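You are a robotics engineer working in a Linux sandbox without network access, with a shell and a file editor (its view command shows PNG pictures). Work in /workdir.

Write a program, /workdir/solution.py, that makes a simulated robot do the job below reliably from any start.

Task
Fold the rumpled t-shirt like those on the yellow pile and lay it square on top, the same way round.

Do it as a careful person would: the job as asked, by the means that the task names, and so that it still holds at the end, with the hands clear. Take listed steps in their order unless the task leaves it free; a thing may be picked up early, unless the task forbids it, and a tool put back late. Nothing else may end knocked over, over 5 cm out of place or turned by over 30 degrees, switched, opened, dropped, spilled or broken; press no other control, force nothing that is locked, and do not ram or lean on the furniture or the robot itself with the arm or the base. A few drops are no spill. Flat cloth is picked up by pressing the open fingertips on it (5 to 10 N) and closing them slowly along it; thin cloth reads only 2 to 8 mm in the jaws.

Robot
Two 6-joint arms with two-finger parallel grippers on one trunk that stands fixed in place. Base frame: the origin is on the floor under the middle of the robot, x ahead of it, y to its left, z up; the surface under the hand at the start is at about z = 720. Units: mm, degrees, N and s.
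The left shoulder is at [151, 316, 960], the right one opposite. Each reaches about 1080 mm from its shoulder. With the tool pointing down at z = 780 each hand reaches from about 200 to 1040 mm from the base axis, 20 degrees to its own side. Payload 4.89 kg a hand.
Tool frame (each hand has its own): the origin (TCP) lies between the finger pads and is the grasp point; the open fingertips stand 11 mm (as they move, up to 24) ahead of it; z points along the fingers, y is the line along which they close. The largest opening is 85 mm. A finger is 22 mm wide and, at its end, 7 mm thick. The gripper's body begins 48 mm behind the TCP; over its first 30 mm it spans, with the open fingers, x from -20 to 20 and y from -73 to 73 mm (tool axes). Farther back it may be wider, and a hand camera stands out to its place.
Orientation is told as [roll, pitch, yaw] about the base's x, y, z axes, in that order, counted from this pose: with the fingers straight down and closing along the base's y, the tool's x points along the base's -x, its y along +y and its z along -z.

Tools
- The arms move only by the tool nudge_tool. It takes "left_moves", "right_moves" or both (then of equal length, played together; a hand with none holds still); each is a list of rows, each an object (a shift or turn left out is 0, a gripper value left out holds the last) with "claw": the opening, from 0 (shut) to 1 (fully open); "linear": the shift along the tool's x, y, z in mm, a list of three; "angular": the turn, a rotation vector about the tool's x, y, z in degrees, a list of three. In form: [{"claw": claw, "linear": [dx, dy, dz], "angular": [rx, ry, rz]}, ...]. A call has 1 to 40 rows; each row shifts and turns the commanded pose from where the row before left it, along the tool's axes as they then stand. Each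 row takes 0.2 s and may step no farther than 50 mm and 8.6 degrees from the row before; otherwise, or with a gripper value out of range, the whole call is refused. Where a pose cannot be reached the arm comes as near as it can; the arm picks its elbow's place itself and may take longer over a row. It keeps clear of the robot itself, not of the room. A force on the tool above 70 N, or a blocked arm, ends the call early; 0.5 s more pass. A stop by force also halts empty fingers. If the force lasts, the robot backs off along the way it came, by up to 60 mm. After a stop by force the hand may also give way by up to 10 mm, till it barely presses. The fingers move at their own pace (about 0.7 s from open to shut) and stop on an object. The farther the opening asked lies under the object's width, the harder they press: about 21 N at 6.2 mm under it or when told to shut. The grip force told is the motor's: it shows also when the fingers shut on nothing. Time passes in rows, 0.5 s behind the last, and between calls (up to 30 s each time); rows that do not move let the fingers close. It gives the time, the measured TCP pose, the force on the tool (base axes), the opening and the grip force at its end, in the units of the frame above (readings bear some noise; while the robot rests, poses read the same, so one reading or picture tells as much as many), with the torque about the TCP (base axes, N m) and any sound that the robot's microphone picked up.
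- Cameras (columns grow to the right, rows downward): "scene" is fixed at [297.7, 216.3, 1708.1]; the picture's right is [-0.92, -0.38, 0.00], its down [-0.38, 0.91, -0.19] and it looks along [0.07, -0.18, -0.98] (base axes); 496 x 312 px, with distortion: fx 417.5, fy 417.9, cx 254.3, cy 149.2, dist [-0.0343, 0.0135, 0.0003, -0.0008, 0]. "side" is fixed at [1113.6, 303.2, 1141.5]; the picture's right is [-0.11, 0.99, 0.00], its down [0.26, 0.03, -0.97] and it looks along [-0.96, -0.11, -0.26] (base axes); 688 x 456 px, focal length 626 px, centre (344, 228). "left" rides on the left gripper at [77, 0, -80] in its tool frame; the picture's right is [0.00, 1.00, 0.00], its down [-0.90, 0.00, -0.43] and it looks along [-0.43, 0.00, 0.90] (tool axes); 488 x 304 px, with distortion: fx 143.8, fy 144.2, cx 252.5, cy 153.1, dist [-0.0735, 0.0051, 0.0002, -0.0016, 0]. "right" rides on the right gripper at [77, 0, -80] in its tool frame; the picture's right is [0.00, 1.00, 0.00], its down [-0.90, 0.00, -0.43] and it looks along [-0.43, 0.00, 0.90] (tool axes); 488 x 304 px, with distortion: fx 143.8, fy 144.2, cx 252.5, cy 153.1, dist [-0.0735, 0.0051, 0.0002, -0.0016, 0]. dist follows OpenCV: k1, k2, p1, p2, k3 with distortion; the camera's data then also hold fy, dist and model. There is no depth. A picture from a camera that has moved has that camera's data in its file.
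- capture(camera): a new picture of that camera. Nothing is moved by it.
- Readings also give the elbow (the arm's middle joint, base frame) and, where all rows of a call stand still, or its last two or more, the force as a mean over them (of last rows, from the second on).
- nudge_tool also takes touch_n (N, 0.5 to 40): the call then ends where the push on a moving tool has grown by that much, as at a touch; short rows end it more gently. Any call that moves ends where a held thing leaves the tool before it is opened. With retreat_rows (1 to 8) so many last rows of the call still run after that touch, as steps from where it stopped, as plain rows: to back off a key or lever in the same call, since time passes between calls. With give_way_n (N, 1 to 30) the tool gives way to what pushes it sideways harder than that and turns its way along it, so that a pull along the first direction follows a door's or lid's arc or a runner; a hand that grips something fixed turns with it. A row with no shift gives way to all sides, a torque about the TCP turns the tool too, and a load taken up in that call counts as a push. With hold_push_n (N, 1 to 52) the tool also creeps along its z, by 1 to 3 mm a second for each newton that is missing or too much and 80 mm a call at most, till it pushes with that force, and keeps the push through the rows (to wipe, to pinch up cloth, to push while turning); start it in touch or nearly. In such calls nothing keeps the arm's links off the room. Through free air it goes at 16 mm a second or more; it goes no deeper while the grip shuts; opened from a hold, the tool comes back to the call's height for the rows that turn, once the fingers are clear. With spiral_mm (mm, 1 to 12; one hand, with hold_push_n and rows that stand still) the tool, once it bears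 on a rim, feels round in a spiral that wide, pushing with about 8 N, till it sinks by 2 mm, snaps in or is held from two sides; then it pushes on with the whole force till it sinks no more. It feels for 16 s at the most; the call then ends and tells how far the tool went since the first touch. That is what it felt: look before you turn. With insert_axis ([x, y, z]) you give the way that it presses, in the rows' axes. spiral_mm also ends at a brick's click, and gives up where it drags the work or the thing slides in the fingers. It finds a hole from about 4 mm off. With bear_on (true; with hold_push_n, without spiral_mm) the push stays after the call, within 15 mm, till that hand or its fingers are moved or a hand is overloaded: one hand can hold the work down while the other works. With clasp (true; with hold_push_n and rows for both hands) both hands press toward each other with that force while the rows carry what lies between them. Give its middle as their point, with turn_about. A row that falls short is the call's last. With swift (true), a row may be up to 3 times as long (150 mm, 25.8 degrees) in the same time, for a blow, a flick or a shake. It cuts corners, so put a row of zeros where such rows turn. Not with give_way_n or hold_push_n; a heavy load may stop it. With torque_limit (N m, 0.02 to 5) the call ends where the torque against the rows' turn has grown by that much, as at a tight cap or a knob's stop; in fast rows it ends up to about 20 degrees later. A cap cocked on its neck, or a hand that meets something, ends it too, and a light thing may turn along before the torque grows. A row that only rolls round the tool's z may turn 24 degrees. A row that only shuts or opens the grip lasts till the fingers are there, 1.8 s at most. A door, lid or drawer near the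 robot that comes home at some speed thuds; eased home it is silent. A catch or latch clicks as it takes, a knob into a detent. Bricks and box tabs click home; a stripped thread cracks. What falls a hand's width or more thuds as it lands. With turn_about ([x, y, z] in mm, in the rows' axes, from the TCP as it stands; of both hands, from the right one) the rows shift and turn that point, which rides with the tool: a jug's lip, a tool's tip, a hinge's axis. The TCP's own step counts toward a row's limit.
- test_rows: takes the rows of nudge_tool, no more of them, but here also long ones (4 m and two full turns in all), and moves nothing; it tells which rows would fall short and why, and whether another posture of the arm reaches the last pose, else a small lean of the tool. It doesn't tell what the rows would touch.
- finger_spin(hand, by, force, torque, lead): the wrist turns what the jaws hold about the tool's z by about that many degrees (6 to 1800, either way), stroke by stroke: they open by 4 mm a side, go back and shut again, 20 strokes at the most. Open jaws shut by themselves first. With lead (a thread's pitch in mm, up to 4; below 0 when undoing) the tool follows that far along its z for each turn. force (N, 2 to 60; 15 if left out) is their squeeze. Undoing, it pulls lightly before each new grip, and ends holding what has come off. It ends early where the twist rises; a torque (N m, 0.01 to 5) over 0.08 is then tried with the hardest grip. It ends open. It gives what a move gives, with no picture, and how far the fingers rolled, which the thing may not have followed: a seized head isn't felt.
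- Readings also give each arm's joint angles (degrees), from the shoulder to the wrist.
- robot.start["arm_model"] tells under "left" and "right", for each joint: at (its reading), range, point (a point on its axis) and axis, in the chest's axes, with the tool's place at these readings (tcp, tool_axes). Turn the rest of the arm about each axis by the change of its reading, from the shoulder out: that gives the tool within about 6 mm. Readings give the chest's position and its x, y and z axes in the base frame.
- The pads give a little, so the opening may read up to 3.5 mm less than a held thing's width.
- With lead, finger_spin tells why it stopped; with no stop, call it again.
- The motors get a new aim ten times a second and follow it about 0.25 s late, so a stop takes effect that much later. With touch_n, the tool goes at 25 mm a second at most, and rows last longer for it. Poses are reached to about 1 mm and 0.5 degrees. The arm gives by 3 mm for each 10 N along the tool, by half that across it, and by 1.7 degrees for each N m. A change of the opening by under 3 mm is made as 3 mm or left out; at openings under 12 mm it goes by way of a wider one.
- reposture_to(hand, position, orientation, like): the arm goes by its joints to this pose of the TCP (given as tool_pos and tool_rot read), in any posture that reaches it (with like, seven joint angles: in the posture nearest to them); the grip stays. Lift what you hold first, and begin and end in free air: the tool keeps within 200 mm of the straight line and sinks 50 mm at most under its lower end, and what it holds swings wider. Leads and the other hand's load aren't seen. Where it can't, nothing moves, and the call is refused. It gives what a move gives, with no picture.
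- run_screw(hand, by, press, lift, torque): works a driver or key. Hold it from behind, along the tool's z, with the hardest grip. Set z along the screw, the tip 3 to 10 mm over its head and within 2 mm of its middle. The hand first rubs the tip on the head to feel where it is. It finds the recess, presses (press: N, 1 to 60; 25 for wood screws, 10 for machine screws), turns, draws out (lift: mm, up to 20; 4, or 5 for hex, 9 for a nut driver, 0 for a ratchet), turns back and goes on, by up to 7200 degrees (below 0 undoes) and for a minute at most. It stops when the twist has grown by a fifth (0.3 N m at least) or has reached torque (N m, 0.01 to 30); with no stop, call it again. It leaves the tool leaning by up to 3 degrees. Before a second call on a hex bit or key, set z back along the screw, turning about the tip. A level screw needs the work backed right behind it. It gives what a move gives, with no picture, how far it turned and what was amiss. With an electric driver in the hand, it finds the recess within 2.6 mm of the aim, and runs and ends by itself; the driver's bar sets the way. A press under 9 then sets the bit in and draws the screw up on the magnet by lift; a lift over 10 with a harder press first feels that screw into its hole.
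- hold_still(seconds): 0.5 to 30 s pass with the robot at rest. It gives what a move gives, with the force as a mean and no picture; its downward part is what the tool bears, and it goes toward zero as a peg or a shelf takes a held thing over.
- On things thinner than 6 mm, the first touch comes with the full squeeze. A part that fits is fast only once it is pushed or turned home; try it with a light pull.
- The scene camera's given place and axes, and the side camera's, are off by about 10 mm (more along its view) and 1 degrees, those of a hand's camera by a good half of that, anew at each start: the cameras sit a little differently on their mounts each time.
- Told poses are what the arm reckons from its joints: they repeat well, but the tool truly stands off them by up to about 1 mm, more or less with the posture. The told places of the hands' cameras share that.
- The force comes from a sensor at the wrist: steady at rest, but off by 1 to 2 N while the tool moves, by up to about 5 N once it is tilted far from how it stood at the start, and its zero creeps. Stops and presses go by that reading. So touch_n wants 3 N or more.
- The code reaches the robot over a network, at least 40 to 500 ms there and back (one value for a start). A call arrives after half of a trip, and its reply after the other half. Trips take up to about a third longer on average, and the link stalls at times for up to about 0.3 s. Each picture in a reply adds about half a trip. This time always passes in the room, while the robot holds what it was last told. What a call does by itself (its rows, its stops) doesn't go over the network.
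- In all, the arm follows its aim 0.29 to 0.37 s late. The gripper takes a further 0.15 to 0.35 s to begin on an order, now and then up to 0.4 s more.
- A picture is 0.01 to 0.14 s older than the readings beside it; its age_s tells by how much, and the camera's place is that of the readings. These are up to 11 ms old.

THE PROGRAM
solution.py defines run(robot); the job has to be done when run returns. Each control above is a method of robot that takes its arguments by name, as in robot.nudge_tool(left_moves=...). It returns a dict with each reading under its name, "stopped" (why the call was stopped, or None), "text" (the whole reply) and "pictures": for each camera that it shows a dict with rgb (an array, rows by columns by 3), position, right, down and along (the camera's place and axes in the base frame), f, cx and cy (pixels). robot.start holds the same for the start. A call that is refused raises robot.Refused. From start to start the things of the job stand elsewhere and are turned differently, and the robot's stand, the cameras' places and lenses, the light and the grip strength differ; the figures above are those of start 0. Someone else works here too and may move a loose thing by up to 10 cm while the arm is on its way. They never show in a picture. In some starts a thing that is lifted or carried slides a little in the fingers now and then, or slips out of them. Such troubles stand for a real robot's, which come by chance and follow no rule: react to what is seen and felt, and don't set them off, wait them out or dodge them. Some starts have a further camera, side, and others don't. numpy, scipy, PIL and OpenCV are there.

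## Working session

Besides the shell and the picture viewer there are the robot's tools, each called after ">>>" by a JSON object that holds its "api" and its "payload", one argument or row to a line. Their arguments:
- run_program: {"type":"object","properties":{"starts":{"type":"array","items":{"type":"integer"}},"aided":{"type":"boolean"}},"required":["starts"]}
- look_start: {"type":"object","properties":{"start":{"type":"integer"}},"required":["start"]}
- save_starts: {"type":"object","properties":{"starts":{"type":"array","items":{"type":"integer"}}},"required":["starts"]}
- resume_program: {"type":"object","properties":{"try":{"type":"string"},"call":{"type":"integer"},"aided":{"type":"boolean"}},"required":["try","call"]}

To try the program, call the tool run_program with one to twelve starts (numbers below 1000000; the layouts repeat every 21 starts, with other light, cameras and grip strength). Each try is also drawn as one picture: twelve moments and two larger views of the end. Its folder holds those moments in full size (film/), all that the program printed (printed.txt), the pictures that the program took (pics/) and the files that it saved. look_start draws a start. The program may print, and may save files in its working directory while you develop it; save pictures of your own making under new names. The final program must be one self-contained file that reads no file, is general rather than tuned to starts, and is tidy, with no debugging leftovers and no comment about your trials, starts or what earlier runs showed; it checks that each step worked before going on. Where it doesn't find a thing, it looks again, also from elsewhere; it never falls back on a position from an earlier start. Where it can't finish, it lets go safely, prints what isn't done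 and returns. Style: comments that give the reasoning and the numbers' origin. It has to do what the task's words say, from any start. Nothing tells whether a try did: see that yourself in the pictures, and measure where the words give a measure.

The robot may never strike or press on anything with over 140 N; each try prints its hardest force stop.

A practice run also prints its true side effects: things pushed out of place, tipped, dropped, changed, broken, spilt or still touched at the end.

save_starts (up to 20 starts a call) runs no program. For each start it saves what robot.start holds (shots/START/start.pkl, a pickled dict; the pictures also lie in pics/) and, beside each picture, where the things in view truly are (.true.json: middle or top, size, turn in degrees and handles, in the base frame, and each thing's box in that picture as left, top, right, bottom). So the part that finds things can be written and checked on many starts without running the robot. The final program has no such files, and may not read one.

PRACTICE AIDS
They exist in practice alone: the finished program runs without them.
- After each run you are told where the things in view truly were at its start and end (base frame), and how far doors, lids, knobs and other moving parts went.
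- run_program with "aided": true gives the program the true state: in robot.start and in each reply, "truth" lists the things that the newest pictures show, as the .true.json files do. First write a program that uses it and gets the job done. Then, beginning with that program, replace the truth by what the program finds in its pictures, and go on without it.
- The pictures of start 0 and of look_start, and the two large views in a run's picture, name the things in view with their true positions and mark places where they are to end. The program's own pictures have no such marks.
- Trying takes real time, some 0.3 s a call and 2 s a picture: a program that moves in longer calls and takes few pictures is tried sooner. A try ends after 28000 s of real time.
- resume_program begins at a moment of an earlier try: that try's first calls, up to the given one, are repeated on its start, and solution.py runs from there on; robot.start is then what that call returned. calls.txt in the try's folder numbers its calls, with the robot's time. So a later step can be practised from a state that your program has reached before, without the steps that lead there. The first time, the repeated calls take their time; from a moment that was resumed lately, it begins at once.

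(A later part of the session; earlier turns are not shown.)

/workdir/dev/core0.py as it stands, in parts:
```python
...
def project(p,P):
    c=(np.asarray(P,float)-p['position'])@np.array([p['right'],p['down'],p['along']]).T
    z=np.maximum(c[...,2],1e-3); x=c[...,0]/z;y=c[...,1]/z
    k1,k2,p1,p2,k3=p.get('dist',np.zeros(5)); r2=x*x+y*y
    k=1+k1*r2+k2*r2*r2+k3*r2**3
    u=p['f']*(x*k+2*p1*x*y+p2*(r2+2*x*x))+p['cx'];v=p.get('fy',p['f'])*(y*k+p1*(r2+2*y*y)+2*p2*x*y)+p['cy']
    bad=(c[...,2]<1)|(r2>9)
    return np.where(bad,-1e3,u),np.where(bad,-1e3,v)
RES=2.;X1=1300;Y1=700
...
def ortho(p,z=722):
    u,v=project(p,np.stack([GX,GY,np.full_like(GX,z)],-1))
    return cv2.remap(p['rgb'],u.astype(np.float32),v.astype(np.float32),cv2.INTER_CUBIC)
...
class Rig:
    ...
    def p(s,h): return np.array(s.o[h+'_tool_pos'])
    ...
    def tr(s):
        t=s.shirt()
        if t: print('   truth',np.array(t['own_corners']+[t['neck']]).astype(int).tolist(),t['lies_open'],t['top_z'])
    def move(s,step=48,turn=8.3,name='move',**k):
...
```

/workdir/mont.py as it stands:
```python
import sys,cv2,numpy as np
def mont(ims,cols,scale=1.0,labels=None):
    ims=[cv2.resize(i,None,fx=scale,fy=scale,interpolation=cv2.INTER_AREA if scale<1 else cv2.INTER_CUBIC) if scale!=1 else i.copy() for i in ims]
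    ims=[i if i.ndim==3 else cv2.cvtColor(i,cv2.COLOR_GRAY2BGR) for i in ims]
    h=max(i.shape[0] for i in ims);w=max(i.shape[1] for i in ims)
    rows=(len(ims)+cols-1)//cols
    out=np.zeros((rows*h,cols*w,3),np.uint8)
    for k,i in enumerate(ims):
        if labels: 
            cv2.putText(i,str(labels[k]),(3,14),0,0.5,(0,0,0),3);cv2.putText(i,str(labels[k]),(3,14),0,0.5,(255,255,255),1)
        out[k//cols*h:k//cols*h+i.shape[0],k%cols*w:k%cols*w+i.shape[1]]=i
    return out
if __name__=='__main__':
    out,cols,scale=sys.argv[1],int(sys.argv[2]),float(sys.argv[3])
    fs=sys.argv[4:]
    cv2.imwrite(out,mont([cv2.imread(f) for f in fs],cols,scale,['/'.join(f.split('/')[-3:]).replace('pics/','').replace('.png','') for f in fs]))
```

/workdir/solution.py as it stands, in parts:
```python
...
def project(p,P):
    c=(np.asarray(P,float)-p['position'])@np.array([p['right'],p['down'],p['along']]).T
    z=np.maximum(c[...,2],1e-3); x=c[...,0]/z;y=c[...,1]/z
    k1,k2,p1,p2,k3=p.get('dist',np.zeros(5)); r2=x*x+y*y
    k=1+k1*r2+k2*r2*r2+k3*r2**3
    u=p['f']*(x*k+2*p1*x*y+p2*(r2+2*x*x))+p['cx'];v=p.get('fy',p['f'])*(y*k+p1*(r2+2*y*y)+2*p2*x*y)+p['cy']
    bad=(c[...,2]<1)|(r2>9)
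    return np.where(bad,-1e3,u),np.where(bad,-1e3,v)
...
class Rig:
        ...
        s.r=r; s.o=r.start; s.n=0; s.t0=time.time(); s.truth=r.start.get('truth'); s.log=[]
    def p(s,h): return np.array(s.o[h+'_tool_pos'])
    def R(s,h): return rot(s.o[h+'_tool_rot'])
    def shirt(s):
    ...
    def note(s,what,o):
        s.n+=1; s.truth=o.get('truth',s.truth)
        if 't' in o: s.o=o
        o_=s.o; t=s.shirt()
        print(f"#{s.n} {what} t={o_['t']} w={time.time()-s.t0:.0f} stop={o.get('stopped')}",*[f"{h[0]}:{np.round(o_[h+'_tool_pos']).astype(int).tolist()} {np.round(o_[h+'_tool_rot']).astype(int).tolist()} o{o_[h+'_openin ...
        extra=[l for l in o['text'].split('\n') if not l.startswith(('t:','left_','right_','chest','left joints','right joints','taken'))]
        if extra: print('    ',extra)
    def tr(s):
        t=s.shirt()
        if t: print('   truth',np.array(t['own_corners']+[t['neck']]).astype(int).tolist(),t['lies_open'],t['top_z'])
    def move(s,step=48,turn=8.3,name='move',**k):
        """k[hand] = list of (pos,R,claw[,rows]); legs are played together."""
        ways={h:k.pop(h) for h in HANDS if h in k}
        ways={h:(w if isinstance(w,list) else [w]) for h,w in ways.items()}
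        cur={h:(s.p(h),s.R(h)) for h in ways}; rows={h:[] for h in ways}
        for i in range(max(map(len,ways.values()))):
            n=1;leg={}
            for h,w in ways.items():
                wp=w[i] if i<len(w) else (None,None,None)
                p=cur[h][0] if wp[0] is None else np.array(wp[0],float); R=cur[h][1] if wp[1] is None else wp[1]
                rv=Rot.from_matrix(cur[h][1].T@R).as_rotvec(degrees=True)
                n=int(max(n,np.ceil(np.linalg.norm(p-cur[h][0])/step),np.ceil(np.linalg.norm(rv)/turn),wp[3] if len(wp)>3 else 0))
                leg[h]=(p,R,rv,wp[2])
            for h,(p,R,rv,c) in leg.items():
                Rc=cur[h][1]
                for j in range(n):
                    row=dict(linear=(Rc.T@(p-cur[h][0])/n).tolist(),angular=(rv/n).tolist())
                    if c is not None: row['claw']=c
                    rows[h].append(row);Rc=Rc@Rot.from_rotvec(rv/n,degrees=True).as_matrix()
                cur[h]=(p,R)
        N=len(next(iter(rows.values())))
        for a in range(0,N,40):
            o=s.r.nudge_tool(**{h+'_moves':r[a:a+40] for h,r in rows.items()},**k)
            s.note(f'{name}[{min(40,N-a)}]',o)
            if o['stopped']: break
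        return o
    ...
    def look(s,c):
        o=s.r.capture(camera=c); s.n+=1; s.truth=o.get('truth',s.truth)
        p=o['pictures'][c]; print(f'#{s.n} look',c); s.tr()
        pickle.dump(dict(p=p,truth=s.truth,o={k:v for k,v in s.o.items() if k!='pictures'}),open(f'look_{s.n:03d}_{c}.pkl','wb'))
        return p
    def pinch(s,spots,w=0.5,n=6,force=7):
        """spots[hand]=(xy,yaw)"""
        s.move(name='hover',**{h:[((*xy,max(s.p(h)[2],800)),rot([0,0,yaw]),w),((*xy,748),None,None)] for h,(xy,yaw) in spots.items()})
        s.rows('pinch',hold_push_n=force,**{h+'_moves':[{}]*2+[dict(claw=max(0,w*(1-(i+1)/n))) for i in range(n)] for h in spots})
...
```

>>> {"api": "run_program", "payload": {
  "starts": [0,1,2],
  "aided": true
}}

```text
start 0: the program ran to its end; ended at 46 s after 20 calls; force stops 0; side effects: ts shirt is still touched; picture: runs/005_start0/film.png
truly, at the start (base frame, mm): tour t-shirt middle [374.0, 290.0, 757.0], its own corners (two of the hem, then the upper outer ends) [[342.0, 212.0, 722.0], [350.0, 305.0, 722.0], [476.0, 278.0, 721.0], [286.0, 255.0, 721.0]], the middle of its top edge [464.0, 356.0, 727.0], 17% lying open
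truly, at the end (base frame, mm): tour t-shirt middle [492.0, 145.0, 990.0], its own corners (two of the hem, then the upper outer ends) [[503.0, 125.0, 898.0], [586.0, 149.0, 731.0], [456.0, 103.0, 782.0], [505.0, 106.0, 1260.0]], the middle of its top edge [527.0, 92.0, 1035.0], 11% lying open
ver[18] t=21.2 w=136 stop=None l:[520, 300, 799] [0, 0, 0] o6.4 g9.2 F[0.5, -0.3, -0.1] r:[484, 42, 748] [0, 0, -90] o42.4 g0.0 F[0.4, 0.6, 0.0]
#9 pinch t=29.8 w=211 stop=None l:[520, 300, 799] [0, 0, 0] o6.4 g9.4 F[0.3, -0.2, -0.2] r:[485, 42, 747] [0, 0, -90] o6.7 g2.5 F[1.1, -0.3, 6.3]
#10 open[9] t=33.4 w=236 stop=None l:[451, 450, 1001] [0, 0, 0] o84.8 g0.0 F[0.2, 0.0, -0.1] r:[485, 42, 843] [0, 0, -90] o3.5 g21.3 F[-0.2, 0.8, -1.3]
#11 look left
   truth [[577, 110, 737], [509, 169, 735], [554, 106, 721], [491, 14, 821], [525, 161, 721]] 0.26 835.0
#12 move[14] t=36.7 w=256 stop=None l:[400, 650, 1000] [0, 0, 0] o84.8 g0.1 F[0.1, 0.1, -0.1] r:[499, 132, 1282] [0, 0, -90] o3.5 g20.8 F[0.4, -0.1, -1.5]
     ['right hand out of reach, approached as far as the arm can: row 11 (row 11: joint 3 at its end (1 is at the shoulder); short by 25.0 mm and 0.0 degrees)']
#13 look side
   truth [[575, 167, 903], [540, 270, 738], [512, 127, 781], [505, 104, 1260], [559, 101, 1040]] 0.13 1274.0
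#14 move[22] t=37.8 w=264 stop=None l:[400, 650, 1000] [0, 0, 0] o84.8 g0.1 F[0.4, -0.1, -0.2] r:[499, 134, 1282] [0, 0, -90] o3.5 g20.7 F[0.6, -0.1, -0.9]
     ['right hand out of reach, approached as far as the arm can: row 1 (row 1: joint 3 at its end (1 is at the shoulder); short by 41.0 mm and 0.0 degrees)']
#15 look left
   truth [[567, 185, 903], [532, 247, 734], [514, 129, 781], [505, 106, 1260], [566, 117, 1039]] 0.12 1274.0
#16 look scene
   truth [[561, 183, 902], [529, 241, 733], [512, 120, 781], [505, 106, 1260], [564, 115, 1039]] 0.12 1274.0
far [ 966.94890511 -691.40145985] 964.788412036546
#17 hover[37] t=41.3 w=285 stop=None l:[605, 162, 999] [0, 0, 32] o42.9 g0.0 F[0.0, 0.0, -0.1] r:[499, 133, 1282] [0, 0, -90] o3.5 g20.7 F[0.2, -1.8, -0.9]
     ['left hand out of reach, approached as far as the arm can: row 12 (row 12: the arm would meet the other arm; short by 35.0 mm and 2.0 degrees)']
#18 pinch t=45.1 w=306 stop=None l:[605, 162, 980] [0, 0, 33] o0.0 g17.0 F[0.4, -0.3, 0.5] r:[499, 134, 1282] [0, 0, -90] o3.5 g20.4 F[0.2, -0.3, -1.1]
#19 move[13] t=46.1 w=311 stop=None l:[605, 162, 999] [0, 0, 33] o0.0 g16.9 F[0.4, -0.1, -0.2] r:[499, 134, 1282] [0, 0, -90] o3.5 g20.3 F[0.3, -0.7, -0.7]
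     ['left hand out of reach, approached as far as the arm can: row 1 (row 1: the arm would meet the other arm; short by 14.0 mm and 0.0 degrees)']
#20 look side
   truth [[505, 125, 898], [587, 151, 731], [459, 103, 782], [505, 106, 1260], [526, 92, 1035]] 0.11 1274.0

start 1: the program ran to its end; ended at 43 s after 20 calls; force stops 0; side effects: ts shirt is still touched; picture: runs/005_start1/film.png
truly, at the start (base frame, mm): tour t-shirt middle [443.0, 213.0, 757.0], its own corners (two of the hem, then the upper outer ends) [[469.0, 132.0, 722.0], [416.0, 208.0, 722.0], [530.0, 268.0, 721.0], [398.0, 129.0, 721.0]], the middle of its top edge [471.0, 320.0, 727.0], 17% lying open
truly, at the end (base frame, mm): tour t-shirt middle [492.0, 144.0, 1011.0], its own corners (two of the hem, then the upper outer ends) [[441.0, 74.0, 900.0], [529.0, 146.0, 743.0], [473.0, 147.0, 828.0], [514.0, 98.0, 1227.0]], the middle of its top edge [441.0, 76.0, 1096.0], 11% lying open

#8 hover[18] t=19.2 w=117 stop=None l:[521, 300, 801] [0, 0, 0] o4.8 g22.8 F[0.0, -0.5, -0.3] r:[528, 55, 748] [0, 0, -90] o42.3 g0.1 F[0.1, 0.3, 0.9]
#9 pinch t=27.8 w=188 stop=None l:[521, 300, 801] [0, 0, 0] o4.8 g22.8 F[0.2, -0.8, 0.1] r:[529, 55, 746] [0, 0, -90] o7.1 g4.2 F[0.1, 0.6, 7.3]
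#10 open[9] t=31.1 w=210 stop=None l:[450, 450, 999] [0, 0, 0] o84.9 g0.0 F[0.2, -0.4, 0.2] r:[528, 55, 844] [0, 0, -90] o3.7 g21.8 F[-0.1, 0.5, -0.2]
#11 look left
   truth [[594, 138, 726], [523, 206, 722], [466, 195, 721], [534, 39, 770], [380, 110, 723]] 0.29 837.0
#12 move[14] t=34.5 w=232 stop=None l:[400, 650, 1001] [0, 0, 0] o84.9 g0.0 F[0.2, -0.5, 0.1] r:[500, 131, 1283] [0, 0, -90] o3.7 g22.9 F[-0.2, -0.3, -0.6]
     ['right hand out of reach, approached as far as the arm can: row 11 (row 11: joint 3 at its end (1 is at the shoulder); short by 25.0 mm and 0.0 degrees)']
#13 look side
   truth [[490, 35, 901], [525, 211, 744], [479, 113, 827], [521, 108, 1216], [458, 65, 1097]] 0.12 1275.0
#14 move[22] t=35.6 w=238 stop=None l:[400, 650, 1001] [0, 0, 0] o84.9 g0.1 F[0.1, -0.5, 0.1] r:[499, 132, 1283] [0, 0, -90] o3.7 g22.4 F[0.2, 0.1, -0.5]
     ['right hand out of reach, approached as far as the arm can: row 1 (row 1: joint 3 at its end (1 is at the shoulder); short by 41.0 mm and 0.0 degrees)']
#15 look left
   truth [[492, 61, 895], [521, 215, 747], [490, 147, 826], [520, 111, 1215], [465, 74, 1092]] 0.12 1275.0
#16 look scene
   truth [[493, 58, 895], [522, 209, 746], [490, 141, 826], [520, 110, 1215], [464, 73, 1093]] 0.12 1275.0
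far [ 992.50632911 -690.83544304] 976.2382137572774
#17 hover[37] t=39.1 w=257 stop=None l:[617, 160, 1001] [0, 0, 33] o42.3 g0.0 F[0.0, -0.1, 0.3] r:[499, 132, 1283] [0, 0, -90] o3.7 g22.9 F[-0.1, -2.2, 0.3]
     ['left hand out of reach, approached as far as the arm can: row 12 (row 12: the arm would meet the other arm; short by 31.0 mm and 2.0 degrees)']
#18 pinch t=41.9 w=271 stop=None l:[617, 160, 990] [0, 0, 33] o0.0 g18.3 F[0.3, -0.3, 0.3] r:[499, 132, 1283] [0, 0, -90] o3.7 g23.1 F[-0.2, -0.4, -0.8]
#19 move[13] t=42.9 w=275 stop=None l:[617, 160, 1004] [0, 0, 33] o0.0 g18.6 F[-0.1, -0.5, 0.1] r:[498, 131, 1284] [0, 0, -90] o3.7 g22.5 F[-0.7, -2.4, 1.5]
     ['left hand out of reach, approached as far as the arm can: row 1 (row 1: the arm would meet the other arm; short by 19.0 mm and 0.0 degrees)']
#20 look side
   truth [[441, 74, 900], [529, 146, 743], [473, 146, 828], [514, 98, 1227], [441, 75, 1096]] 0.11 1275.0

start 2: the program ran to its end; ended at 45 s after 20 calls; force stops 0; side effects: ts shirt is still touched; picture: runs/005_start2/film.png
truly, at the start (base frame, mm): tour t-shirt middle [391.0, 261.0, 757.0], its own corners (two of the hem, then the upper outer ends) [[372.0, 179.0, 722.0], [365.0, 272.0, 722.0], [494.0, 265.0, 721.0], [310.0, 213.0, 721.0]], the middle of its top edge [469.0, 340.0, 727.0], 17% lying open
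truly, at the end (base frame, mm): tour t-shirt middle [496.0, 145.0, 988.0], its own corners (two of the hem, then the upper outer ends) [[514.0, 120.0, 887.0], [552.0, 167.0, 727.0], [481.0, 128.0, 787.0], [507.0, 105.0, 1246.0]], the middle of its top edge [481.0, 84.0, 1043.0], 11% lying open
over[18] t=20.8 w=140 stop=None l:[521, 299, 799] [0, 0, 0] o6.3 g6.1 F[-0.4, -0.1, -0.1] r:[496, 37, 748] [0, 0, -90] o42.7 g0.0 F[-0.2, 0.3, 0.1]
#9 pinch t=28.8 w=206 stop=None l:[521, 299, 799] [0, 0, 0] o6.3 g5.6 F[-0.1, -0.2, -0.3] r:[496, 38, 746] [0, 0, -90] o4.9 g5.9 F[-0.3, 0.6, 6.6]
#10 open[9] t=32.3 w=229 stop=None l:[451, 451, 1000] [0, 0, 0] o85.0 g0.0 F[-0.1, -0.2, 0.1] r:[495, 37, 842] [0, 0, -90] o4.5 g4.3 F[-0.5, -0.1, -0.8]
#11 look left
   truth [[586, 115, 727], [524, 190, 722], [548, 123, 721], [502, 8, 805], [491, 167, 722]] 0.26 835.0
#12 move[14] t=35.6 w=251 stop=None l:[400, 650, 1000] [0, 0, 0] o85.0 g0.0 F[0.0, 0.0, -0.5] r:[498, 133, 1282] [0, 0, -90] o4.5 g4.3 F[-0.5, 0.2, -0.5]
     ['right hand out of reach, approached as far as the arm can: row 11 (row 11: joint 3 at its end (1 is at the shoulder); short by 25.0 mm and 0.0 degrees)']
#13 look side
   truth [[529, 124, 886], [525, 220, 732], [490, 120, 790], [504, 103, 1245], [533, 78, 1052]] 0.13 1275.0
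#14 move[22] t=36.7 w=258 stop=None l:[400, 650, 1000] [0, 0, 0] o85.0 g0.0 F[0.1, 0.1, -0.4] r:[498, 134, 1282] [0, 0, -90] o4.5 g4.6 F[-0.1, 0.1, -0.4]
     ['right hand out of reach, approached as far as the arm can: row 1 (row 1: joint 3 at its end (1 is at the shoulder); short by 41.0 mm and 0.0 degrees)']
#15 look left
   truth [[540, 146, 886], [523, 232, 735], [505, 134, 790], [504, 105, 1245], [549, 97, 1050]] 0.13 1274.0
#16 look scene
   truth [[537, 144, 886], [521, 232, 734], [501, 129, 790], [504, 105, 1245], [548, 96, 1050]] 0.13 1274.0
far [1012.67549669 -690.80794702] 988.5951749831677
#17 hover[37] t=40.2 w=279 stop=None l:[623, 160, 1000] [0, 0, 33] o42.3 g0.0 F[-0.4, 0.4, -0.2] r:[498, 133, 1282] [0, 0, -90] o4.5 g3.8 F[0.0, -0.7, -0.3]
     ['left hand out of reach, approached as far as the arm can: row 12 (row 12: the arm would meet the other arm; short by 33.0 mm and 2.0 degrees)']
#18 pinch t=43.9 w=296 stop=None l:[624, 160, 979] [0, 0, 33] o0.0 g36.1 F[-0.1, 0.1, 0.9] r:[498, 134, 1282] [0, 0, -90] o4.5 g4.7 F[-0.2, 0.2, -0.8]
#19 move[13] t=44.9 w=301 stop=None l:[623, 160, 1001] [0, 0, 33] o0.0 g35.9 F[0.0, -0.1, -0.3] r:[498, 134, 1282] [0, 0, -90] o4.5 g4.8 F[-0.2, -0.9, -0.6]
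     ['left hand out of reach, approached as far as the arm can: row 1 (row 1: the arm would meet the other arm; short by 11.0 mm and 0.0 degrees)']
#20 look side
   truth [[514, 120, 887], [552, 166, 727], [481, 127, 787], [506, 105, 1246], [482, 84, 1043]] 0.11 1274.0
```

```bash
cd /workdir; ls -la --time-style=full-iso runs/*/solution.py runs/*/film.png
```

```text
-rw-r--r-- 1 agent agent  836107 1970-01-01 00:00:00.000000000 +0000 runs/004_start0/film.png
-rw-r--r-- 1 agent agent    2097 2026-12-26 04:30:54.511813044 +0000 runs/004_start0/solution.py
-rw-r--r-- 1 agent agent 1190943 1970-01-01 00:00:00.000000000 +0000 runs/005_start0/film.png
-rw-r--r-- 1 agent agent    6343 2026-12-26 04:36:13.764881804 +0000 runs/005_start0/solution.py
-rw-r--r-- 1 agent agent 1306263 1970-01-01 00:00:00.000000000 +0000 runs/005_start1/film.png
-rw-r--r-- 1 agent agent    6343 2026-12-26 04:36:05.009166635 +0000 runs/005_start1/solution.py
-rw-r--r-- 1 agent agent 1271951 1970-01-01 00:00:00.000000000 +0000 runs/005_start2/film.png
-rw-r--r-- 1 agent agent    6343 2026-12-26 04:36:09.986280998 +0000 runs/005_start2/solution.py
```

```bash
cd /workdir; cat > show.py <<'E'
import sys,glob,pickle,cv2,numpy as np
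sys.path.insert(0,'dev')
from core0 import *
from mont import mont
# usage: show.py out cols scale mode files...   mode: raw|ortho
out,cols,scale,mode=sys.argv[1],int(sys.argv[2]),float(sys.argv[3]),sys.argv[4]
ims=[];labs=[]
for f in sys.argv[5:]:
    d=pickle.load(open(f,'rb'));p=d['p']
    t=[x for x in d.get('truth') or [] if x['name']=='tour t-shirt']
    pts=np.array(t[0]['own_corners']+[t[0]['neck']]) if t else []
    if mode=='raw' or 'side' in f:
        im=p['rgb'][...,::-1].copy(); k=1
        if 'side' in f: k=0.72; im=cv2.resize(im,None,fx=k,fy=k,interpolation=cv2.INTER_AREA)
        uv=np.stack(project(p,pts),1)*k if len(pts) else []
    else:
        im=ortho(p)[150:560,100:600,::-1].copy()
        uv=[((Y1-q[1])/RES-100,(X1-q[0])/RES-150) for q in pts]
    for q,n in zip(uv,'HHSSN'): cv2.putText(im,n,(int(q[0])-4,int(q[1])+4),0,0.4,(255,0,0),1)
    ims.append(im);labs.append(f.replace('runs/','').replace('.pkl','').replace('look_',''))
cv2.imwrite(out,mont(ims,cols,scale,labs))
E
python3 show.py tmp/a.png 4 0.9 o runs/005_start*/look_00{4,6}* runs/005_start*/look_01{1,3}*; head -12 runs/005_start0/printed.txt | cut -c1-200
```

```text
#1 move[11] t=3.0 w=4 stop=None l:[374, 290, 826] [0, 0, 0] o85.1 g0.1 F[0.0, 0.3, 0.3] r:[449, -349, 1100] [0, 0, 0] o85.1 g0.0 F[-0.1, 0.5, -0.8]
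#2 shut[4] t=9.4 w=45 stop=None l:[374, 290, 825] [0, 0, 0] o6.4 g8.9 F[0.0, 0.2, 0.4] r:[449, -349, 1100] [0, 0, 0] o85.1 g0.1 F[-0.2, 0.6, -0.8]
#3 move[13] t=12.7 w=69 stop=None l:[520, -80, 1080] [0, 0, 0] o6.4 g9.1 F[0.5, 0.0, -1.0] r:[449, -350, 1100] [0, 0, 0] o85.1 g0.1 F[0.3, -0.1, -0.5]
#4 look side
   truth [[563, -111, 862], [492, -94, 915], [544, -46, 798], [483, -150, 777], [523, -3, 830]] 0.13 1098.0
#5 move[14] t=16.4 w=97 stop=None l:[520, 300, 799] [0, 0, 0] o6.4 g9.5 F[0.2, -0.1, -0.5] r:[451, -100, 1049] [0, 0, 0] o85.1 g0.0 F[0.1, 0.6, 0.2]
#6 look right
   truth [[577, 111, 737], [509, 170, 734], [553, 106, 721], [503, 16, 729], [525, 161, 721]] 0.28 817.0
#7 look scene
   truth [[577, 111, 737], [509, 170, 734], [553, 106, 721], [503, 16, 729], [525, 161, 721]] 0.28 817.0
far [484.03294118  41.19529412] 278.2827518909499
#8 hover[18] t=21.2 w=136 stop=None l:[520, 300, 799] [0, 0, 0] o6.4 g9.2 F[0.5, -0.3, -0.1] r:[484, 42, 748] [0, 0, -90] o42.4 g0.0 F[0.4, 0.6, 0.0]
```

View /workdir/tmp/a.png

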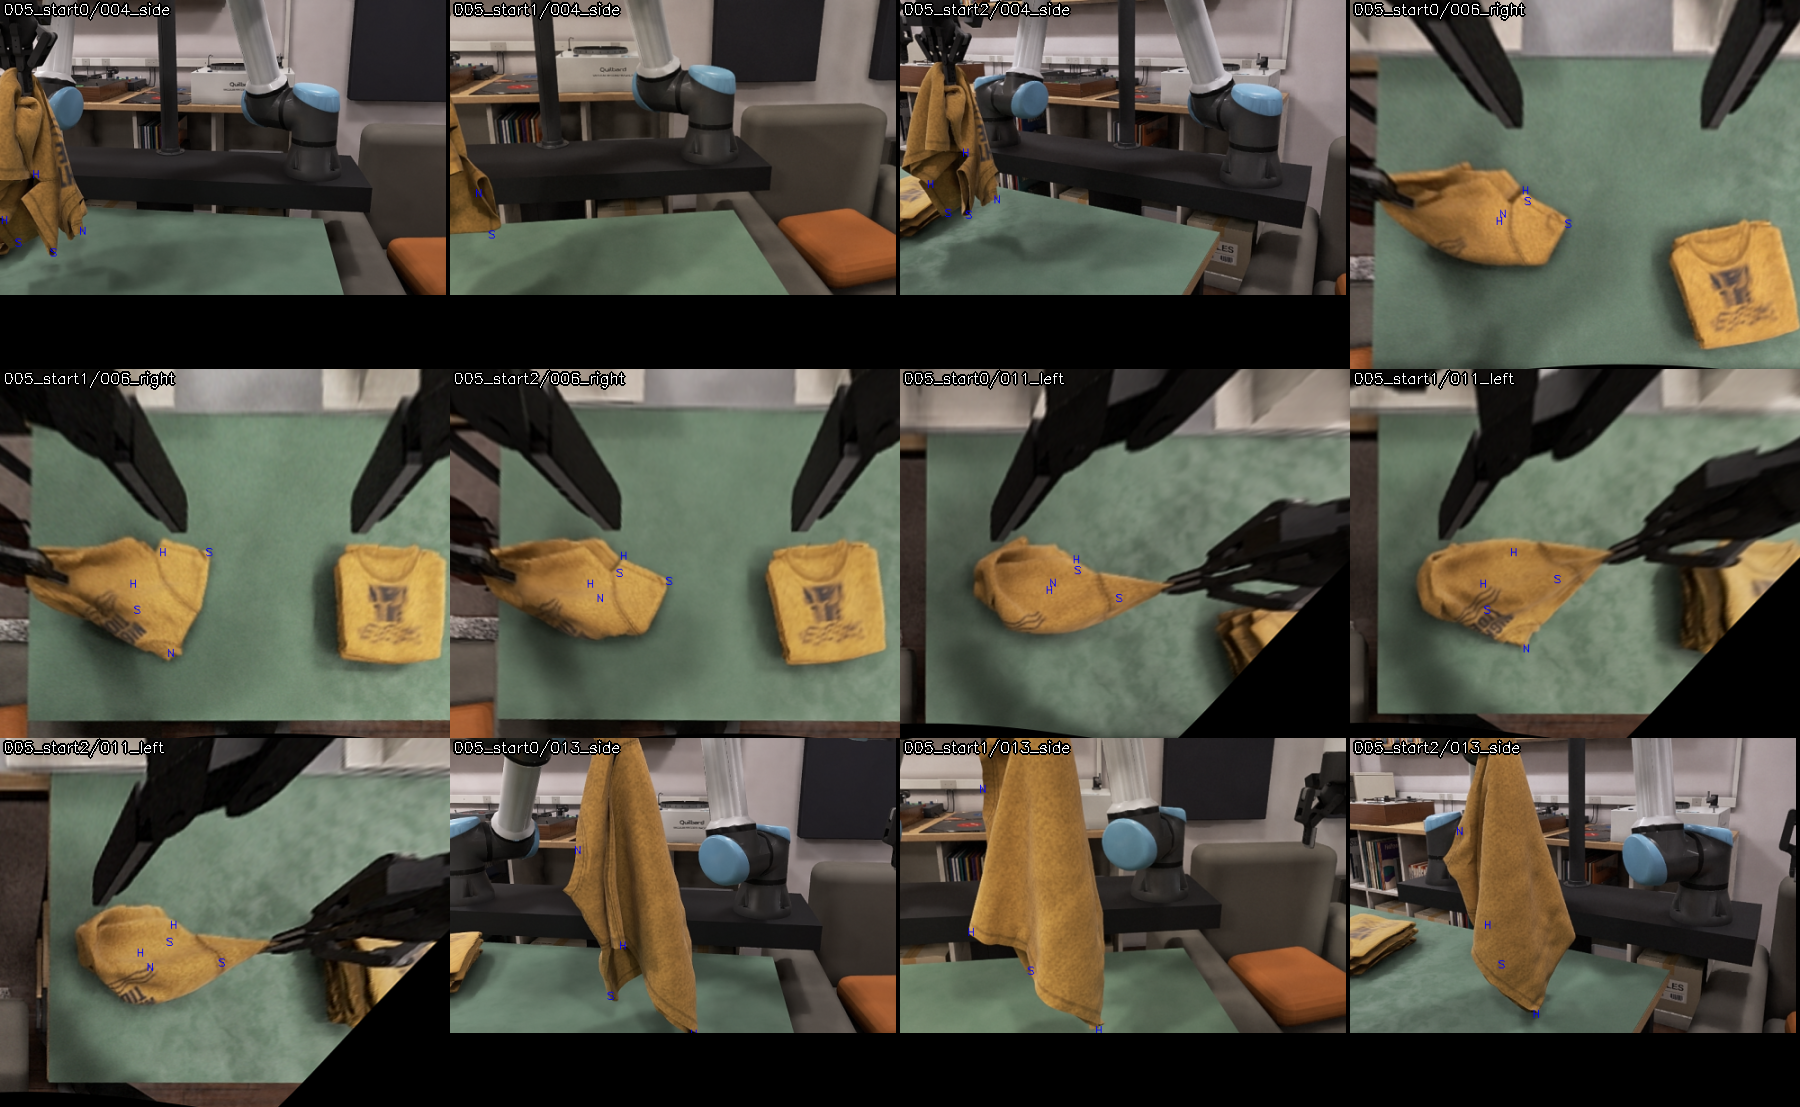

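```bash
cd /workdir; cat > dev/core1.py <<'E'
import numpy as np, time, pickle, cv2
from scipy.spatial.transform import Rotation as Rot
R0=np.diag([-1.,1,-1]); HANDS=('left','right'); TZ=720.; SIDE=dict(left=1,right=-1)
LOG=open('log.txt','a')
def log(*a): print(*a,file=LOG,flush=True)
def rot(rpy): return Rot.from_euler('xyz',rpy,degrees=True).as_matrix()@R0
def A(*a): return np.array(a,float)
def unit(v): return v/np.linalg.norm(v)
def ang(v): return np.degrees(np.arctan2(v[1],v[0]))
def dirn(a): return A(np.cos(np.radians(a)),np.sin(np.radians(a)))
def wrap(a): return (a+180)%360-180
def project(p,P):
    c=(np.asarray(P,float)-p['position'])@np.array([p['right'],p['down'],p['along']]).T
    z=np.maximum(c[...,2],1e-3); x=c[...,0]/z;y=c[...,1]/z
    k1,k2,p1,p2,k3=p.get('dist',np.zeros(5)); r2=x*x+y*y
    k=1+k1*r2+k2*r2*r2+k3*r2**3
    u=p['f']*(x*k+2*p1*x*y+p2*(r2+2*x*x))+p['cx'];v=p.get('fy',p['f'])*(y*k+p1*(r2+2*y*y)+2*p2*x*y)+p['cy']
    bad=(c[...,2]<1)|(r2>9)
    return np.where(bad,-1e3,u),np.where(bad,-1e3,v)
RES=2.;X1=1300;Y1=700
GX,GY=np.meshgrid(np.arange(X1,100,-RES),np.arange(Y1,-700,-RES),indexing='ij')
def ortho(p,z=722):
    u,v=project(p,np.stack([GX,GY,np.full_like(GX,z)],-1))
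    return cv2.remap(p['rgb'],u.astype(np.float32),v.astype(np.float32),cv2.INTER_CUBIC)
def yellow(im):
    f=im.astype(float)+1;r,g,b=f[...,0],f[...,1],f[...,2]
    return (r>g*1.08)&(b<0.62*g)&(g>0.55*r)&(r>35)
def blob(m,near):
    n,l,st,c=cv2.connectedComponentsWithStats(cv2.morphologyEx(m.astype(np.uint8),cv2.MORPH_OPEN,np.ones((2,2),np.uint8)))
    best=None
    for i in range(1,n):
        if st[i,4]<500: continue
        P=np.stack([GX[l==i],GY[l==i]],1); d=np.linalg.norm(P-near,axis=1).min()
        if best is None or d<best[0]: best=(d,P)
    return best[1]
def base(h): return A(60,420*SIDE[h],960)
def heading(h,p):
    d=p[:2]-base(h)[:2]; return ang(d)+SIDE[h]*np.degrees(np.arcsin(min(1,134/np.linalg.norm(d))))
def stretch(h,p,z):
    w=p-242*z; u=dirn(heading(h,w)); n=SIDE[h]*A(u[1],-u[0],0)
    return np.linalg.norm(w-100*SIDE[h]*unit(np.cross(n,z))-134*n-base(h))
def pose(h,p,yaw,pitch=0,roll=0):
    """pitch about the closing axis, roll about tool x; leans outward where the reach needs it"""
    R=rot([roll,pitch,yaw]); u=unit(p[:2]-base(h)[:2]); ax=A(u[1],-u[0],0)
    lim=795 if p[2]>850 else 810
    for lean in range(0,70,2):
        L=Rot.from_rotvec(ax*lean,degrees=True).as_matrix()@R
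        if stretch(h,p,L[:,2])<lim: break
    return L
class Rig:
    def __init__(s,r):
        s.r=r; s.o=r.start; s.n=0; s.t0=time.time(); s.truth=r.start.get('truth')
        s.a={}
        for h in HANDS:
            rpy=s.o[h+'_tool_rot']; ph=heading(h,s.p(h)); s.a[h]=A(ph+wrap(rpy[2]-ph),0,0)
    def p(s,h): return np.array(s.o[h+'_tool_pos'])
    def R(s,h): return rot(s.o[h+'_tool_rot'])
    def shirt(s):
        for t in s.truth or []:
            if t['name']=='tour t-shirt': return t
    def keys(s): t=s.shirt(); return np.array(t['own_corners']+[t['neck']])
    def note(s,what,o):
        s.n+=1; s.truth=o.get('truth',s.truth)
        if 't' in o: s.o=o
        o_=s.o
        log(f"#{s.n} {what} t={o_['t']} w={time.time()-s.t0:.0f}",o.get('stopped') or '',*[f"{h[0]}:{np.round(o_[h+'_tool_pos']).astype(int).tolist()} {np.round(o_[h+'_tool_rot']).astype(int).tolist()} o{o_[h+'_opening']} g{o_[h+'_grasp_force']} F{o_[h+'_contact_force']}".replace(', ',',') for h in HANDS])
        extra=[l for l in o['text'].split('\n') if not l.startswith(('t:','left_','right_','chest','left joints','right joints','taken'))]
        if extra: log('    ',extra)
    def tr(s):
        t=s.shirt()
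        if t: log('   truth',str(s.keys().astype(int).tolist()).replace(' ',''),t['lies_open'],t['top_z'])
    def move(s,step=48,turn=8.3,name='move',**k):
        """k[hand] = list of (pos,angles,claw[,rows]); legs are played together."""
        ways={h:k.pop(h) for h in HANDS if h in k}
        ways={h:(w if isinstance(w,list) else [w]) for h,w in ways.items()}
        cur={h:(s.p(h),s.a[h],s.R(h)) for h in ways}; rows={h:[] for h in ways}
        for i in range(max(map(len,ways.values()))):
            n=1;leg={}
            for h,w in ways.items():
                wp=w[i] if i<len(w) else (None,None,None)
                p=cur[h][0] if wp[0] is None else np.array(wp[0],float)
                a=cur[h][1] if wp[1] is None else np.r_[wp[1],0,0][:3]
                n=int(max(n,np.ceil(np.linalg.norm(p-cur[h][0])/step),np.ceil(np.linalg.norm(a-cur[h][1])/turn),wp[3] if len(wp)>3 else 0))
                leg[h]=(p,a,wp[2])
            for h,(p,a,c) in leg.items():
                p0,a0,Rc=cur[h]
                for j in range(1,n+1):
                    Rn=pose(h,p0+(p-p0)*j/n,*(a0+(a-a0)*j/n))
                    rv=Rot.from_matrix(Rc.T@Rn).as_rotvec(degrees=True); rv*=min(1,(turn+.2)/max(np.linalg.norm(rv),1e-9))
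                    row=dict(linear=(Rc.T@(p-p0)/n).tolist(),angular=rv.tolist())
                    if c is not None: row['claw']=c
                    rows[h].append(row);Rc=Rc@Rot.from_rotvec(rv,degrees=True).as_matrix()
                cur[h]=(p,a,Rc)
        N=len(next(iter(rows.values())))
        for a in range(0,N,40):
            o=s.r.nudge_tool(**{h+'_moves':r[a:a+40] for h,r in rows.items()},**k)
            s.note(f'{name}[{min(40,N-a)}]',o)
            if o['stopped']: break
        for h in ways: s.a[h]=cur[h][1]
        return o
    def rows(s,name,**k):
        o=s.r.nudge_tool(**k); s.note(name,o); return o
    def look(s,c,tag=''):
        o=s.r.capture(camera=c); s.n+=1; s.truth=o.get('truth',s.truth)
        p=o['pictures'][c]; log(f'#{s.n} look',c,tag)
        pickle.dump(dict(p=p,truth=s.truth,o={k:v for k,v in s.o.items() if k!='pictures'}),open(f'look_{tag}_{s.n:03d}_{c}.pkl','wb'))
        return p
    def pinch(s,spots,w=0.5,n=6,force=7,hi=830):
        """spots[hand]=(xy,yaw)"""
        s.move(name='hover',**{h:[((*xy,hi),yaw,w),((*xy,745),None,None)] for h,(xy,yaw) in spots.items()})
        s.rows('pinch',hold_push_n=force,**{h+'_moves':[{}]*2+[dict(claw=max(0,w*(1-(i+1)/n))) for i in range(n)] for h in spots})
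    def pair(s,legs,**k):
        """legs: (mid xy, z, direction from right to left hand, span[,rows])"""
        a0=ang(s.p('left')-s.p('right'))
        return s.move(**{h:[((*(A(*l[0])+SIDE[h]*dirn(l[2])*l[3]/2),l[1]),s.a[h]+A(wrap(l[2]-a0),0,0),None,*l[4:]) for l in legs] for h in HANDS},**k)
    def span(s): return np.linalg.norm(s.p('left')-s.p('right'))
    def mid(s): return (s.p('left')+s.p('right'))/2
    def letgo(s,hands=HANDS,w=.6):
        s.move(name='letgo',**{h:[(None,None,w,4),(s.p(h)+A(0,0,90),None,None)] for h in hands})
    def survey(s,tag):
        s.move(name='view',left=[((400,260,1080),(0,5),1)],right=[((620,-60,1080),(0,10),1)])
        r=[s.look(c,tag) for c in HANDS]; s.tr(); return r
E
cat > dev/e2.py <<'E'
def tip(b,h,holder,tag):
    p=b.look(h,tag); b.tr()
    m=yellow(ortho(p))&(GY>-170)&(GY<380)&(GX>200)&(GX<850)
    P=blob(m,A(520,100)); d=np.linalg.norm(P-b.p(holder)[:2],axis=1); far=P[d>d.max()-25].mean(0); log('far',far,d.max())
    return far
def taut(b,lo,hi):
    m=b.mid(); a=ang(b.p('left')-b.p('right'))
    b.pair([(m[:2],m[2],a,hi)],touch_n=4,name='taut'); log('span',b.span())
def take(b,P,Q,inset,off=A(0,0)):
    if P[1]<Q[1]: P,Q=Q,P
    u=unit(P-Q); a=ang(u)
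    b.pinch({'left':(P-u*inset+off,a-180),'right':(Q+u*inset+off,a)})
def run(robot):
    b=Rig(robot); t=b.shirt(); c=A(*t['centre'])
    b.move(left=[((c[0],c[1],950),0,1),((c[0],c[1],825),0,1)],right=[((450,-350,1100),0,1)])
    b.move(name='shut',left=(None,None,0))
    b.move(left=[((c[0],c[1],1000),None,None),((520,-40,1070),None,None),((520,280,860),None,None)],right=[(None,None,None),(None,None,None),((480,-100,1000),0,None)])
    far=tip(b,'right','left','a')
    b.pinch({'right':(far,90)})
    b.move(name='open',left=[(None,None,1,3),((400,500,1000),None,None),(None,None,None),((400,600,1000),None,None),((450,250,1000),0,None)],right=[(None,None,None),(b.p('right')+A(0,0,150),None,None),((520,100,1200),None,None),((520,200,1300),None,None),((520,-250,1000),None,None)])
    far=tip(b,'left','right','b')
    b.pinch({'left':(far,-90)})
    b.pair([((600,50),1000,90,440),((720,100),1100,90,480)])
    taut(b,480,620); L=b.span()
    b.look('side','c'); b.tr()
    b.pair([((600,100),1000,90,L-10),((330,100),760,90,L-10)])
    b.letgo(); b.survey('d')
    K=b.keys()[:,:2]; take(b,K[2],K[3],22)
    m=b.mid(); a=ang(b.p('left')-b.p('right'))
    b.pair([(m[:2],900,a,b.span()),((650,100),1080,90,380),((760,100),1140,90,400)])
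    taut(b,400,560); L=b.span()
    b.look('side','e'); b.tr()
    b.pair([((660,100),1060,90,L-10),((330,100),760,90,L-10)])
    b.letgo(); b.survey('f')
    K=b.keys()[:,:2]; take(b,K[0],K[1],15,unit(K[4]-(K[0]+K[1])/2)*15)
    m=b.mid(); a=ang(b.p('left')-b.p('right'))
    b.pair([(m[:2],900,a,b.span()),((760,100),1200,90,250)])
    taut(b,250,400); L=b.span()
    b.look('side','g'); b.tr()
    b.pair([((660,100),1120,90,L-10),((280,100),760,90,L-10)])
    b.letgo(); b.survey('h')
E
cat dev/core1.py dev/e2.py > solution.py
```

```text
(no output)
```

>>> {"api": "run_program", "payload": {
  "starts": [0,1,2,3,5,6,7,9,10,13,14,19],
  "aided": true
}}

```text
start 0: the program ran to its end; ended at 109 s after 38 calls; force stops 1, the hardest at 70 N; side effects: none; picture: runs/006_start0/film.png
truly, at the start (base frame, mm): tour t-shirt middle [374.0, 290.0, 757.0], its own corners (two of the hem, then the upper outer ends) [[342.0, 212.0, 722.0], [350.0, 305.0, 722.0], [476.0, 278.0, 721.0], [286.0, 255.0, 721.0]], the middle of its top edge [464.0, 356.0, 727.0], 17% lying open
truly, at the end (base frame, mm): tour t-shirt middle [560.0, -92.0, 737.0], its own corners (two of the hem, then the upper outer ends) [[276.0, -99.0, 742.0], [514.0, -58.0, 722.0], [722.0, 20.0, 721.0], [607.0, -150.0, 759.0]], the middle of its top edge [699.0, -124.0, 732.0], 34% lying open

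start 1: the program ran to its end; ended at 106 s after 38 calls; force stops 0; side effects: none; picture: runs/006_start1/film.png
truly, at the start (base frame, mm): tour t-shirt middle [443.0, 213.0, 757.0], its own corners (two of the hem, then the upper outer ends) [[469.0, 132.0, 722.0], [416.0, 208.0, 722.0], [530.0, 268.0, 721.0], [398.0, 129.0, 721.0]], the middle of its top edge [471.0, 320.0, 727.0], 17% lying open
truly, at the end (base frame, mm): tour t-shirt middle [496.0, 86.0, 724.0], its own corners (two of the hem, then the upper outer ends) [[262.0, -65.0, 746.0], [250.0, 258.0, 737.0], [626.0, 340.0, 724.0], [620.0, -173.0, 725.0]], the middle of its top edge [718.0, 85.0, 722.0], 97% lying open; folded tour t-shirt middle [482.0, -341.0, 772.0], turned -91.0 degrees

start 2: the program ran to its end; ended at 107 s after 38 calls; force stops 0; side effects: none; picture: runs/006_start2/film.png
truly, at the start (base frame, mm): tour t-shirt middle [391.0, 261.0, 757.0], its own corners (two of the hem, then the upper outer ends) [[372.0, 179.0, 722.0], [365.0, 272.0, 722.0], [494.0, 265.0, 721.0], [310.0, 213.0, 721.0]], the middle of its top edge [469.0, 340.0, 727.0], 17% lying open
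truly, at the end (base frame, mm): tour t-shirt middle [492.0, 100.0, 724.0], its own corners (two of the hem, then the upper outer ends) [[238.0, -44.0, 741.0], [255.0, 288.0, 737.0], [607.0, 341.0, 723.0], [600.0, -158.0, 723.0]], the middle of its top edge [714.0, 91.0, 722.0], 95% lying open; folded tour t-shirt middle [484.0, -317.0, 772.0], turned -81.0 degrees; folded tour t-shirt middle [484.0, -311.0, 751.0], turned -80.0 degrees

start 3: the program ran to its end; ended at 92 s after 38 calls; force stops 0; side effects: none; picture: runs/006_start3/film.png
truly, at the start (base frame, mm): tour t-shirt middle [361.0, 186.0, 757.0], its own corners (two of the hem, then the upper outer ends) [[363.0, 101.0, 722.0], [333.0, 190.0, 722.0], [459.0, 216.0, 721.0], [295.0, 119.0, 721.0]], the middle of its top edge [417.0, 282.0, 727.0], 17% lying open
truly, at the end (base frame, mm): tour t-shirt middle [495.0, 95.0, 724.0], its own corners (two of the hem, then the upper outer ends) [[278.0, -64.0, 738.0], [271.0, 278.0, 742.0], [619.0, 342.0, 733.0], [615.0, -166.0, 728.0]], the middle of its top edge [716.0, 89.0, 722.0], 92% lying open

start 5: the program ran to its end; ended at 113 s after 38 calls; force stops 0; side effects: none; picture: runs/006_start5/film.png
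truly, at the start (base frame, mm): tour t-shirt middle [449.0, 206.0, 757.0], its own corners (two of the hem, then the upper outer ends) [[416.0, 127.0, 722.0], [426.0, 220.0, 722.0], [551.0, 192.0, 721.0], [361.0, 171.0, 721.0]], the middle of its top edge [540.0, 270.0, 727.0], 17% lying open
truly, at the end (base frame, mm): tour t-shirt middle [490.0, 96.0, 724.0], its own corners (two of the hem, then the upper outer ends) [[256.0, -76.0, 742.0], [243.0, 254.0, 739.0], [581.0, 341.0, 728.0], [621.0, -154.0, 729.0]], the middle of its top edge [714.0, 103.0, 722.0], 95% lying open

start 6: the program ran to its end; ended at 114 s after 38 calls; force stops 1, the hardest at 70 N; side effects: none; picture: runs/006_start6/film.png
truly, at the start (base frame, mm): tour t-shirt middle [413.0, 205.0, 757.0], its own corners (two of the hem, then the upper outer ends) [[370.0, 131.0, 722.0], [391.0, 222.0, 722.0], [512.0, 179.0, 721.0], [321.0, 182.0, 721.0]], the middle of its top edge [510.0, 258.0, 727.0], 17% lying open; folded tour t-shirt middle [467.0, -296.0, 772.0], turned -92.0 degrees; folded tour t-shirt middle [464.0, -297.0, 751.0], turned -91.0 degrees
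truly, at the end (base frame, mm): tour t-shirt middle [390.0, 6.0, 728.0], its own corners (two of the hem, then the upper outer ends) [[255.0, -62.0, 730.0], [282.0, 252.0, 752.0], [382.0, -51.0, 747.0], [648.0, -87.0, 724.0]], the middle of its top edge [420.0, -168.0, 722.0], 52% lying open; folded tour t-shirt middle [450.0, -284.0, 772.0], turned -86.0 degrees; folded tour t-shirt middle [453.0, -292.0, 751.0], turned -90.0 degrees

start 7: the program ran to its end; ended at 113 s after 38 calls; force stops 0; side effects: none; picture: runs/006_start7/film.png
truly, at the start (base frame, mm): tour t-shirt middle [353.0, 209.0, 757.0], its own corners (two of the hem, then the upper outer ends) [[331.0, 127.0, 722.0], [327.0, 220.0, 722.0], [456.0, 209.0, 721.0], [270.0, 163.0, 721.0]], the middle of its top edge [434.0, 284.0, 727.0], 17% lying open
truly, at the end (base frame, mm): tour t-shirt middle [494.0, 101.0, 724.0], its own corners (two of the hem, then the upper outer ends) [[262.0, -52.0, 741.0], [256.0, 284.0, 737.0], [620.0, 346.0, 728.0], [604.0, -165.0, 729.0]], the middle of its top edge [715.0, 91.0, 722.0], 95% lying open

start 9: the program ran to its end; ended at 100 s after 38 calls; force stops 0; side effects: none; picture: runs/006_start9/film.png
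truly, at the start (base frame, mm): tour t-shirt middle [375.0, 189.0, 757.0], its own corners (two of the hem, then the upper outer ends) [[382.0, 104.0, 722.0], [347.0, 190.0, 722.0], [471.0, 224.0, 721.0], [313.0, 117.0, 721.0]], the middle of its top edge [425.0, 288.0, 727.0], 17% lying open
truly, at the end (base frame, mm): tour t-shirt middle [493.0, 92.0, 724.0], its own corners (two of the hem, then the upper outer ends) [[256.0, -75.0, 739.0], [242.0, 257.0, 737.0], [621.0, 323.0, 727.0], [617.0, -159.0, 732.0]], the middle of its top edge [715.0, 96.0, 722.0], 95% lying open

start 10: the program ran to its end; ended at 122 s after 38 calls; force stops 1, the hardest at 70 N; side effects: none; picture: runs/006_start10/film.png
truly, at the start (base frame, mm): tour t-shirt middle [363.0, 360.0, 757.0], its own corners (two of the hem, then the upper outer ends) [[332.0, 282.0, 722.0], [339.0, 374.0, 722.0], [465.0, 349.0, 721.0], [276.0, 325.0, 721.0]], the middle of its top edge [453.0, 426.0, 727.0], 17% lying open; folded tour t-shirt middle [417.0, -288.0, 772.0], turned -90.0 degrees
truly, at the end (base frame, mm): tour t-shirt middle [493.0, 102.0, 725.0], its own corners (two of the hem, then the upper outer ends) [[282.0, -65.0, 733.0], [297.0, 284.0, 743.0], [628.0, 328.0, 724.0], [599.0, -147.0, 721.0]], the middle of its top edge [709.0, 105.0, 723.0], 88% lying open; folded tour t-shirt middle [417.0, -297.0, 772.0], turned -91.0 degrees

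start 13: the program ran to its end; ended at 110 s after 38 calls; force stops 0; side effects: none; picture: runs/006_start13/film.png
truly, at the start (base frame, mm): tour t-shirt middle [400.0, 193.0, 757.0], its own corners (two of the hem, then the upper outer ends) [[412.0, 109.0, 722.0], [372.0, 194.0, 722.0], [495.0, 233.0, 721.0], [342.0, 119.0, 721.0]], the middle of its top edge [446.0, 295.0, 727.0], 17% lying open
truly, at the end (base frame, mm): tour t-shirt middle [488.0, 96.0, 725.0], its own corners (two of the hem, then the upper outer ends) [[241.0, -80.0, 734.0], [253.0, 255.0, 743.0], [626.0, 335.0, 721.0], [573.0, -129.0, 721.0]], the middle of its top edge [707.0, 94.0, 723.0], 91% lying open; folded tour t-shirt middle [501.0, -318.0, 772.0], turned -115.0 degrees; folded tour t-shirt middle [498.0, -316.0, 751.0], turned -114.0 degrees

start 14: the program ran to its end; ended at 115 s after 38 calls; force stops 0; side effects: none; picture: runs/006_start14/film.png
truly, at the start (base frame, mm): tour t-shirt middle [370.0, 214.0, 757.0], its own corners (two of the hem, then the upper outer ends) [[332.0, 138.0, 722.0], [347.0, 230.0, 722.0], [471.0, 193.0, 721.0], [280.0, 186.0, 721.0]], the middle of its top edge [465.0, 272.0, 727.0], 17% lying open; folded tour t-shirt middle [528.0, -330.0, 772.0], turned -113.0 degrees; folded tour t-shirt middle [526.0, -330.0, 751.0], turned -112.0 degrees
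truly, at the end (base frame, mm): tour t-shirt middle [494.0, 96.0, 725.0], its own corners (two of the hem, then the upper outer ends) [[284.0, -80.0, 733.0], [275.0, 247.0, 757.0], [603.0, 347.0, 721.0], [600.0, -141.0, 721.0]], the middle of its top edge [714.0, 106.0, 722.0], 88% lying open; folded tour t-shirt middle [528.0, -330.0, 772.0], turned -113.0 degrees; folded tour t-shirt middle [526.0, -330.0, 751.0], turned -112.0 degrees

start 19: the program ran to its end; ended at 106 s after 38 calls; force stops 0; side effects: none; picture: runs/006_start19/film.png
truly, at the start (base frame, mm): tour t-shirt middle [478.0, 193.0, 757.0], its own corners (two of the hem, then the upper outer ends) [[491.0, 109.0, 722.0], [450.0, 193.0, 722.0], [572.0, 235.0, 721.0], [421.0, 118.0, 721.0]], the middle of its top edge [521.0, 296.0, 727.0], 17% lying open
truly, at the end (base frame, mm): tour t-shirt middle [494.0, 104.0, 724.0], its own corners (two of the hem, then the upper outer ends) [[260.0, -44.0, 733.0], [259.0, 288.0, 738.0], [624.0, 344.0, 727.0], [629.0, -127.0, 736.0]], the middle of its top edge [714.0, 94.0, 722.0], 92% lying open
```

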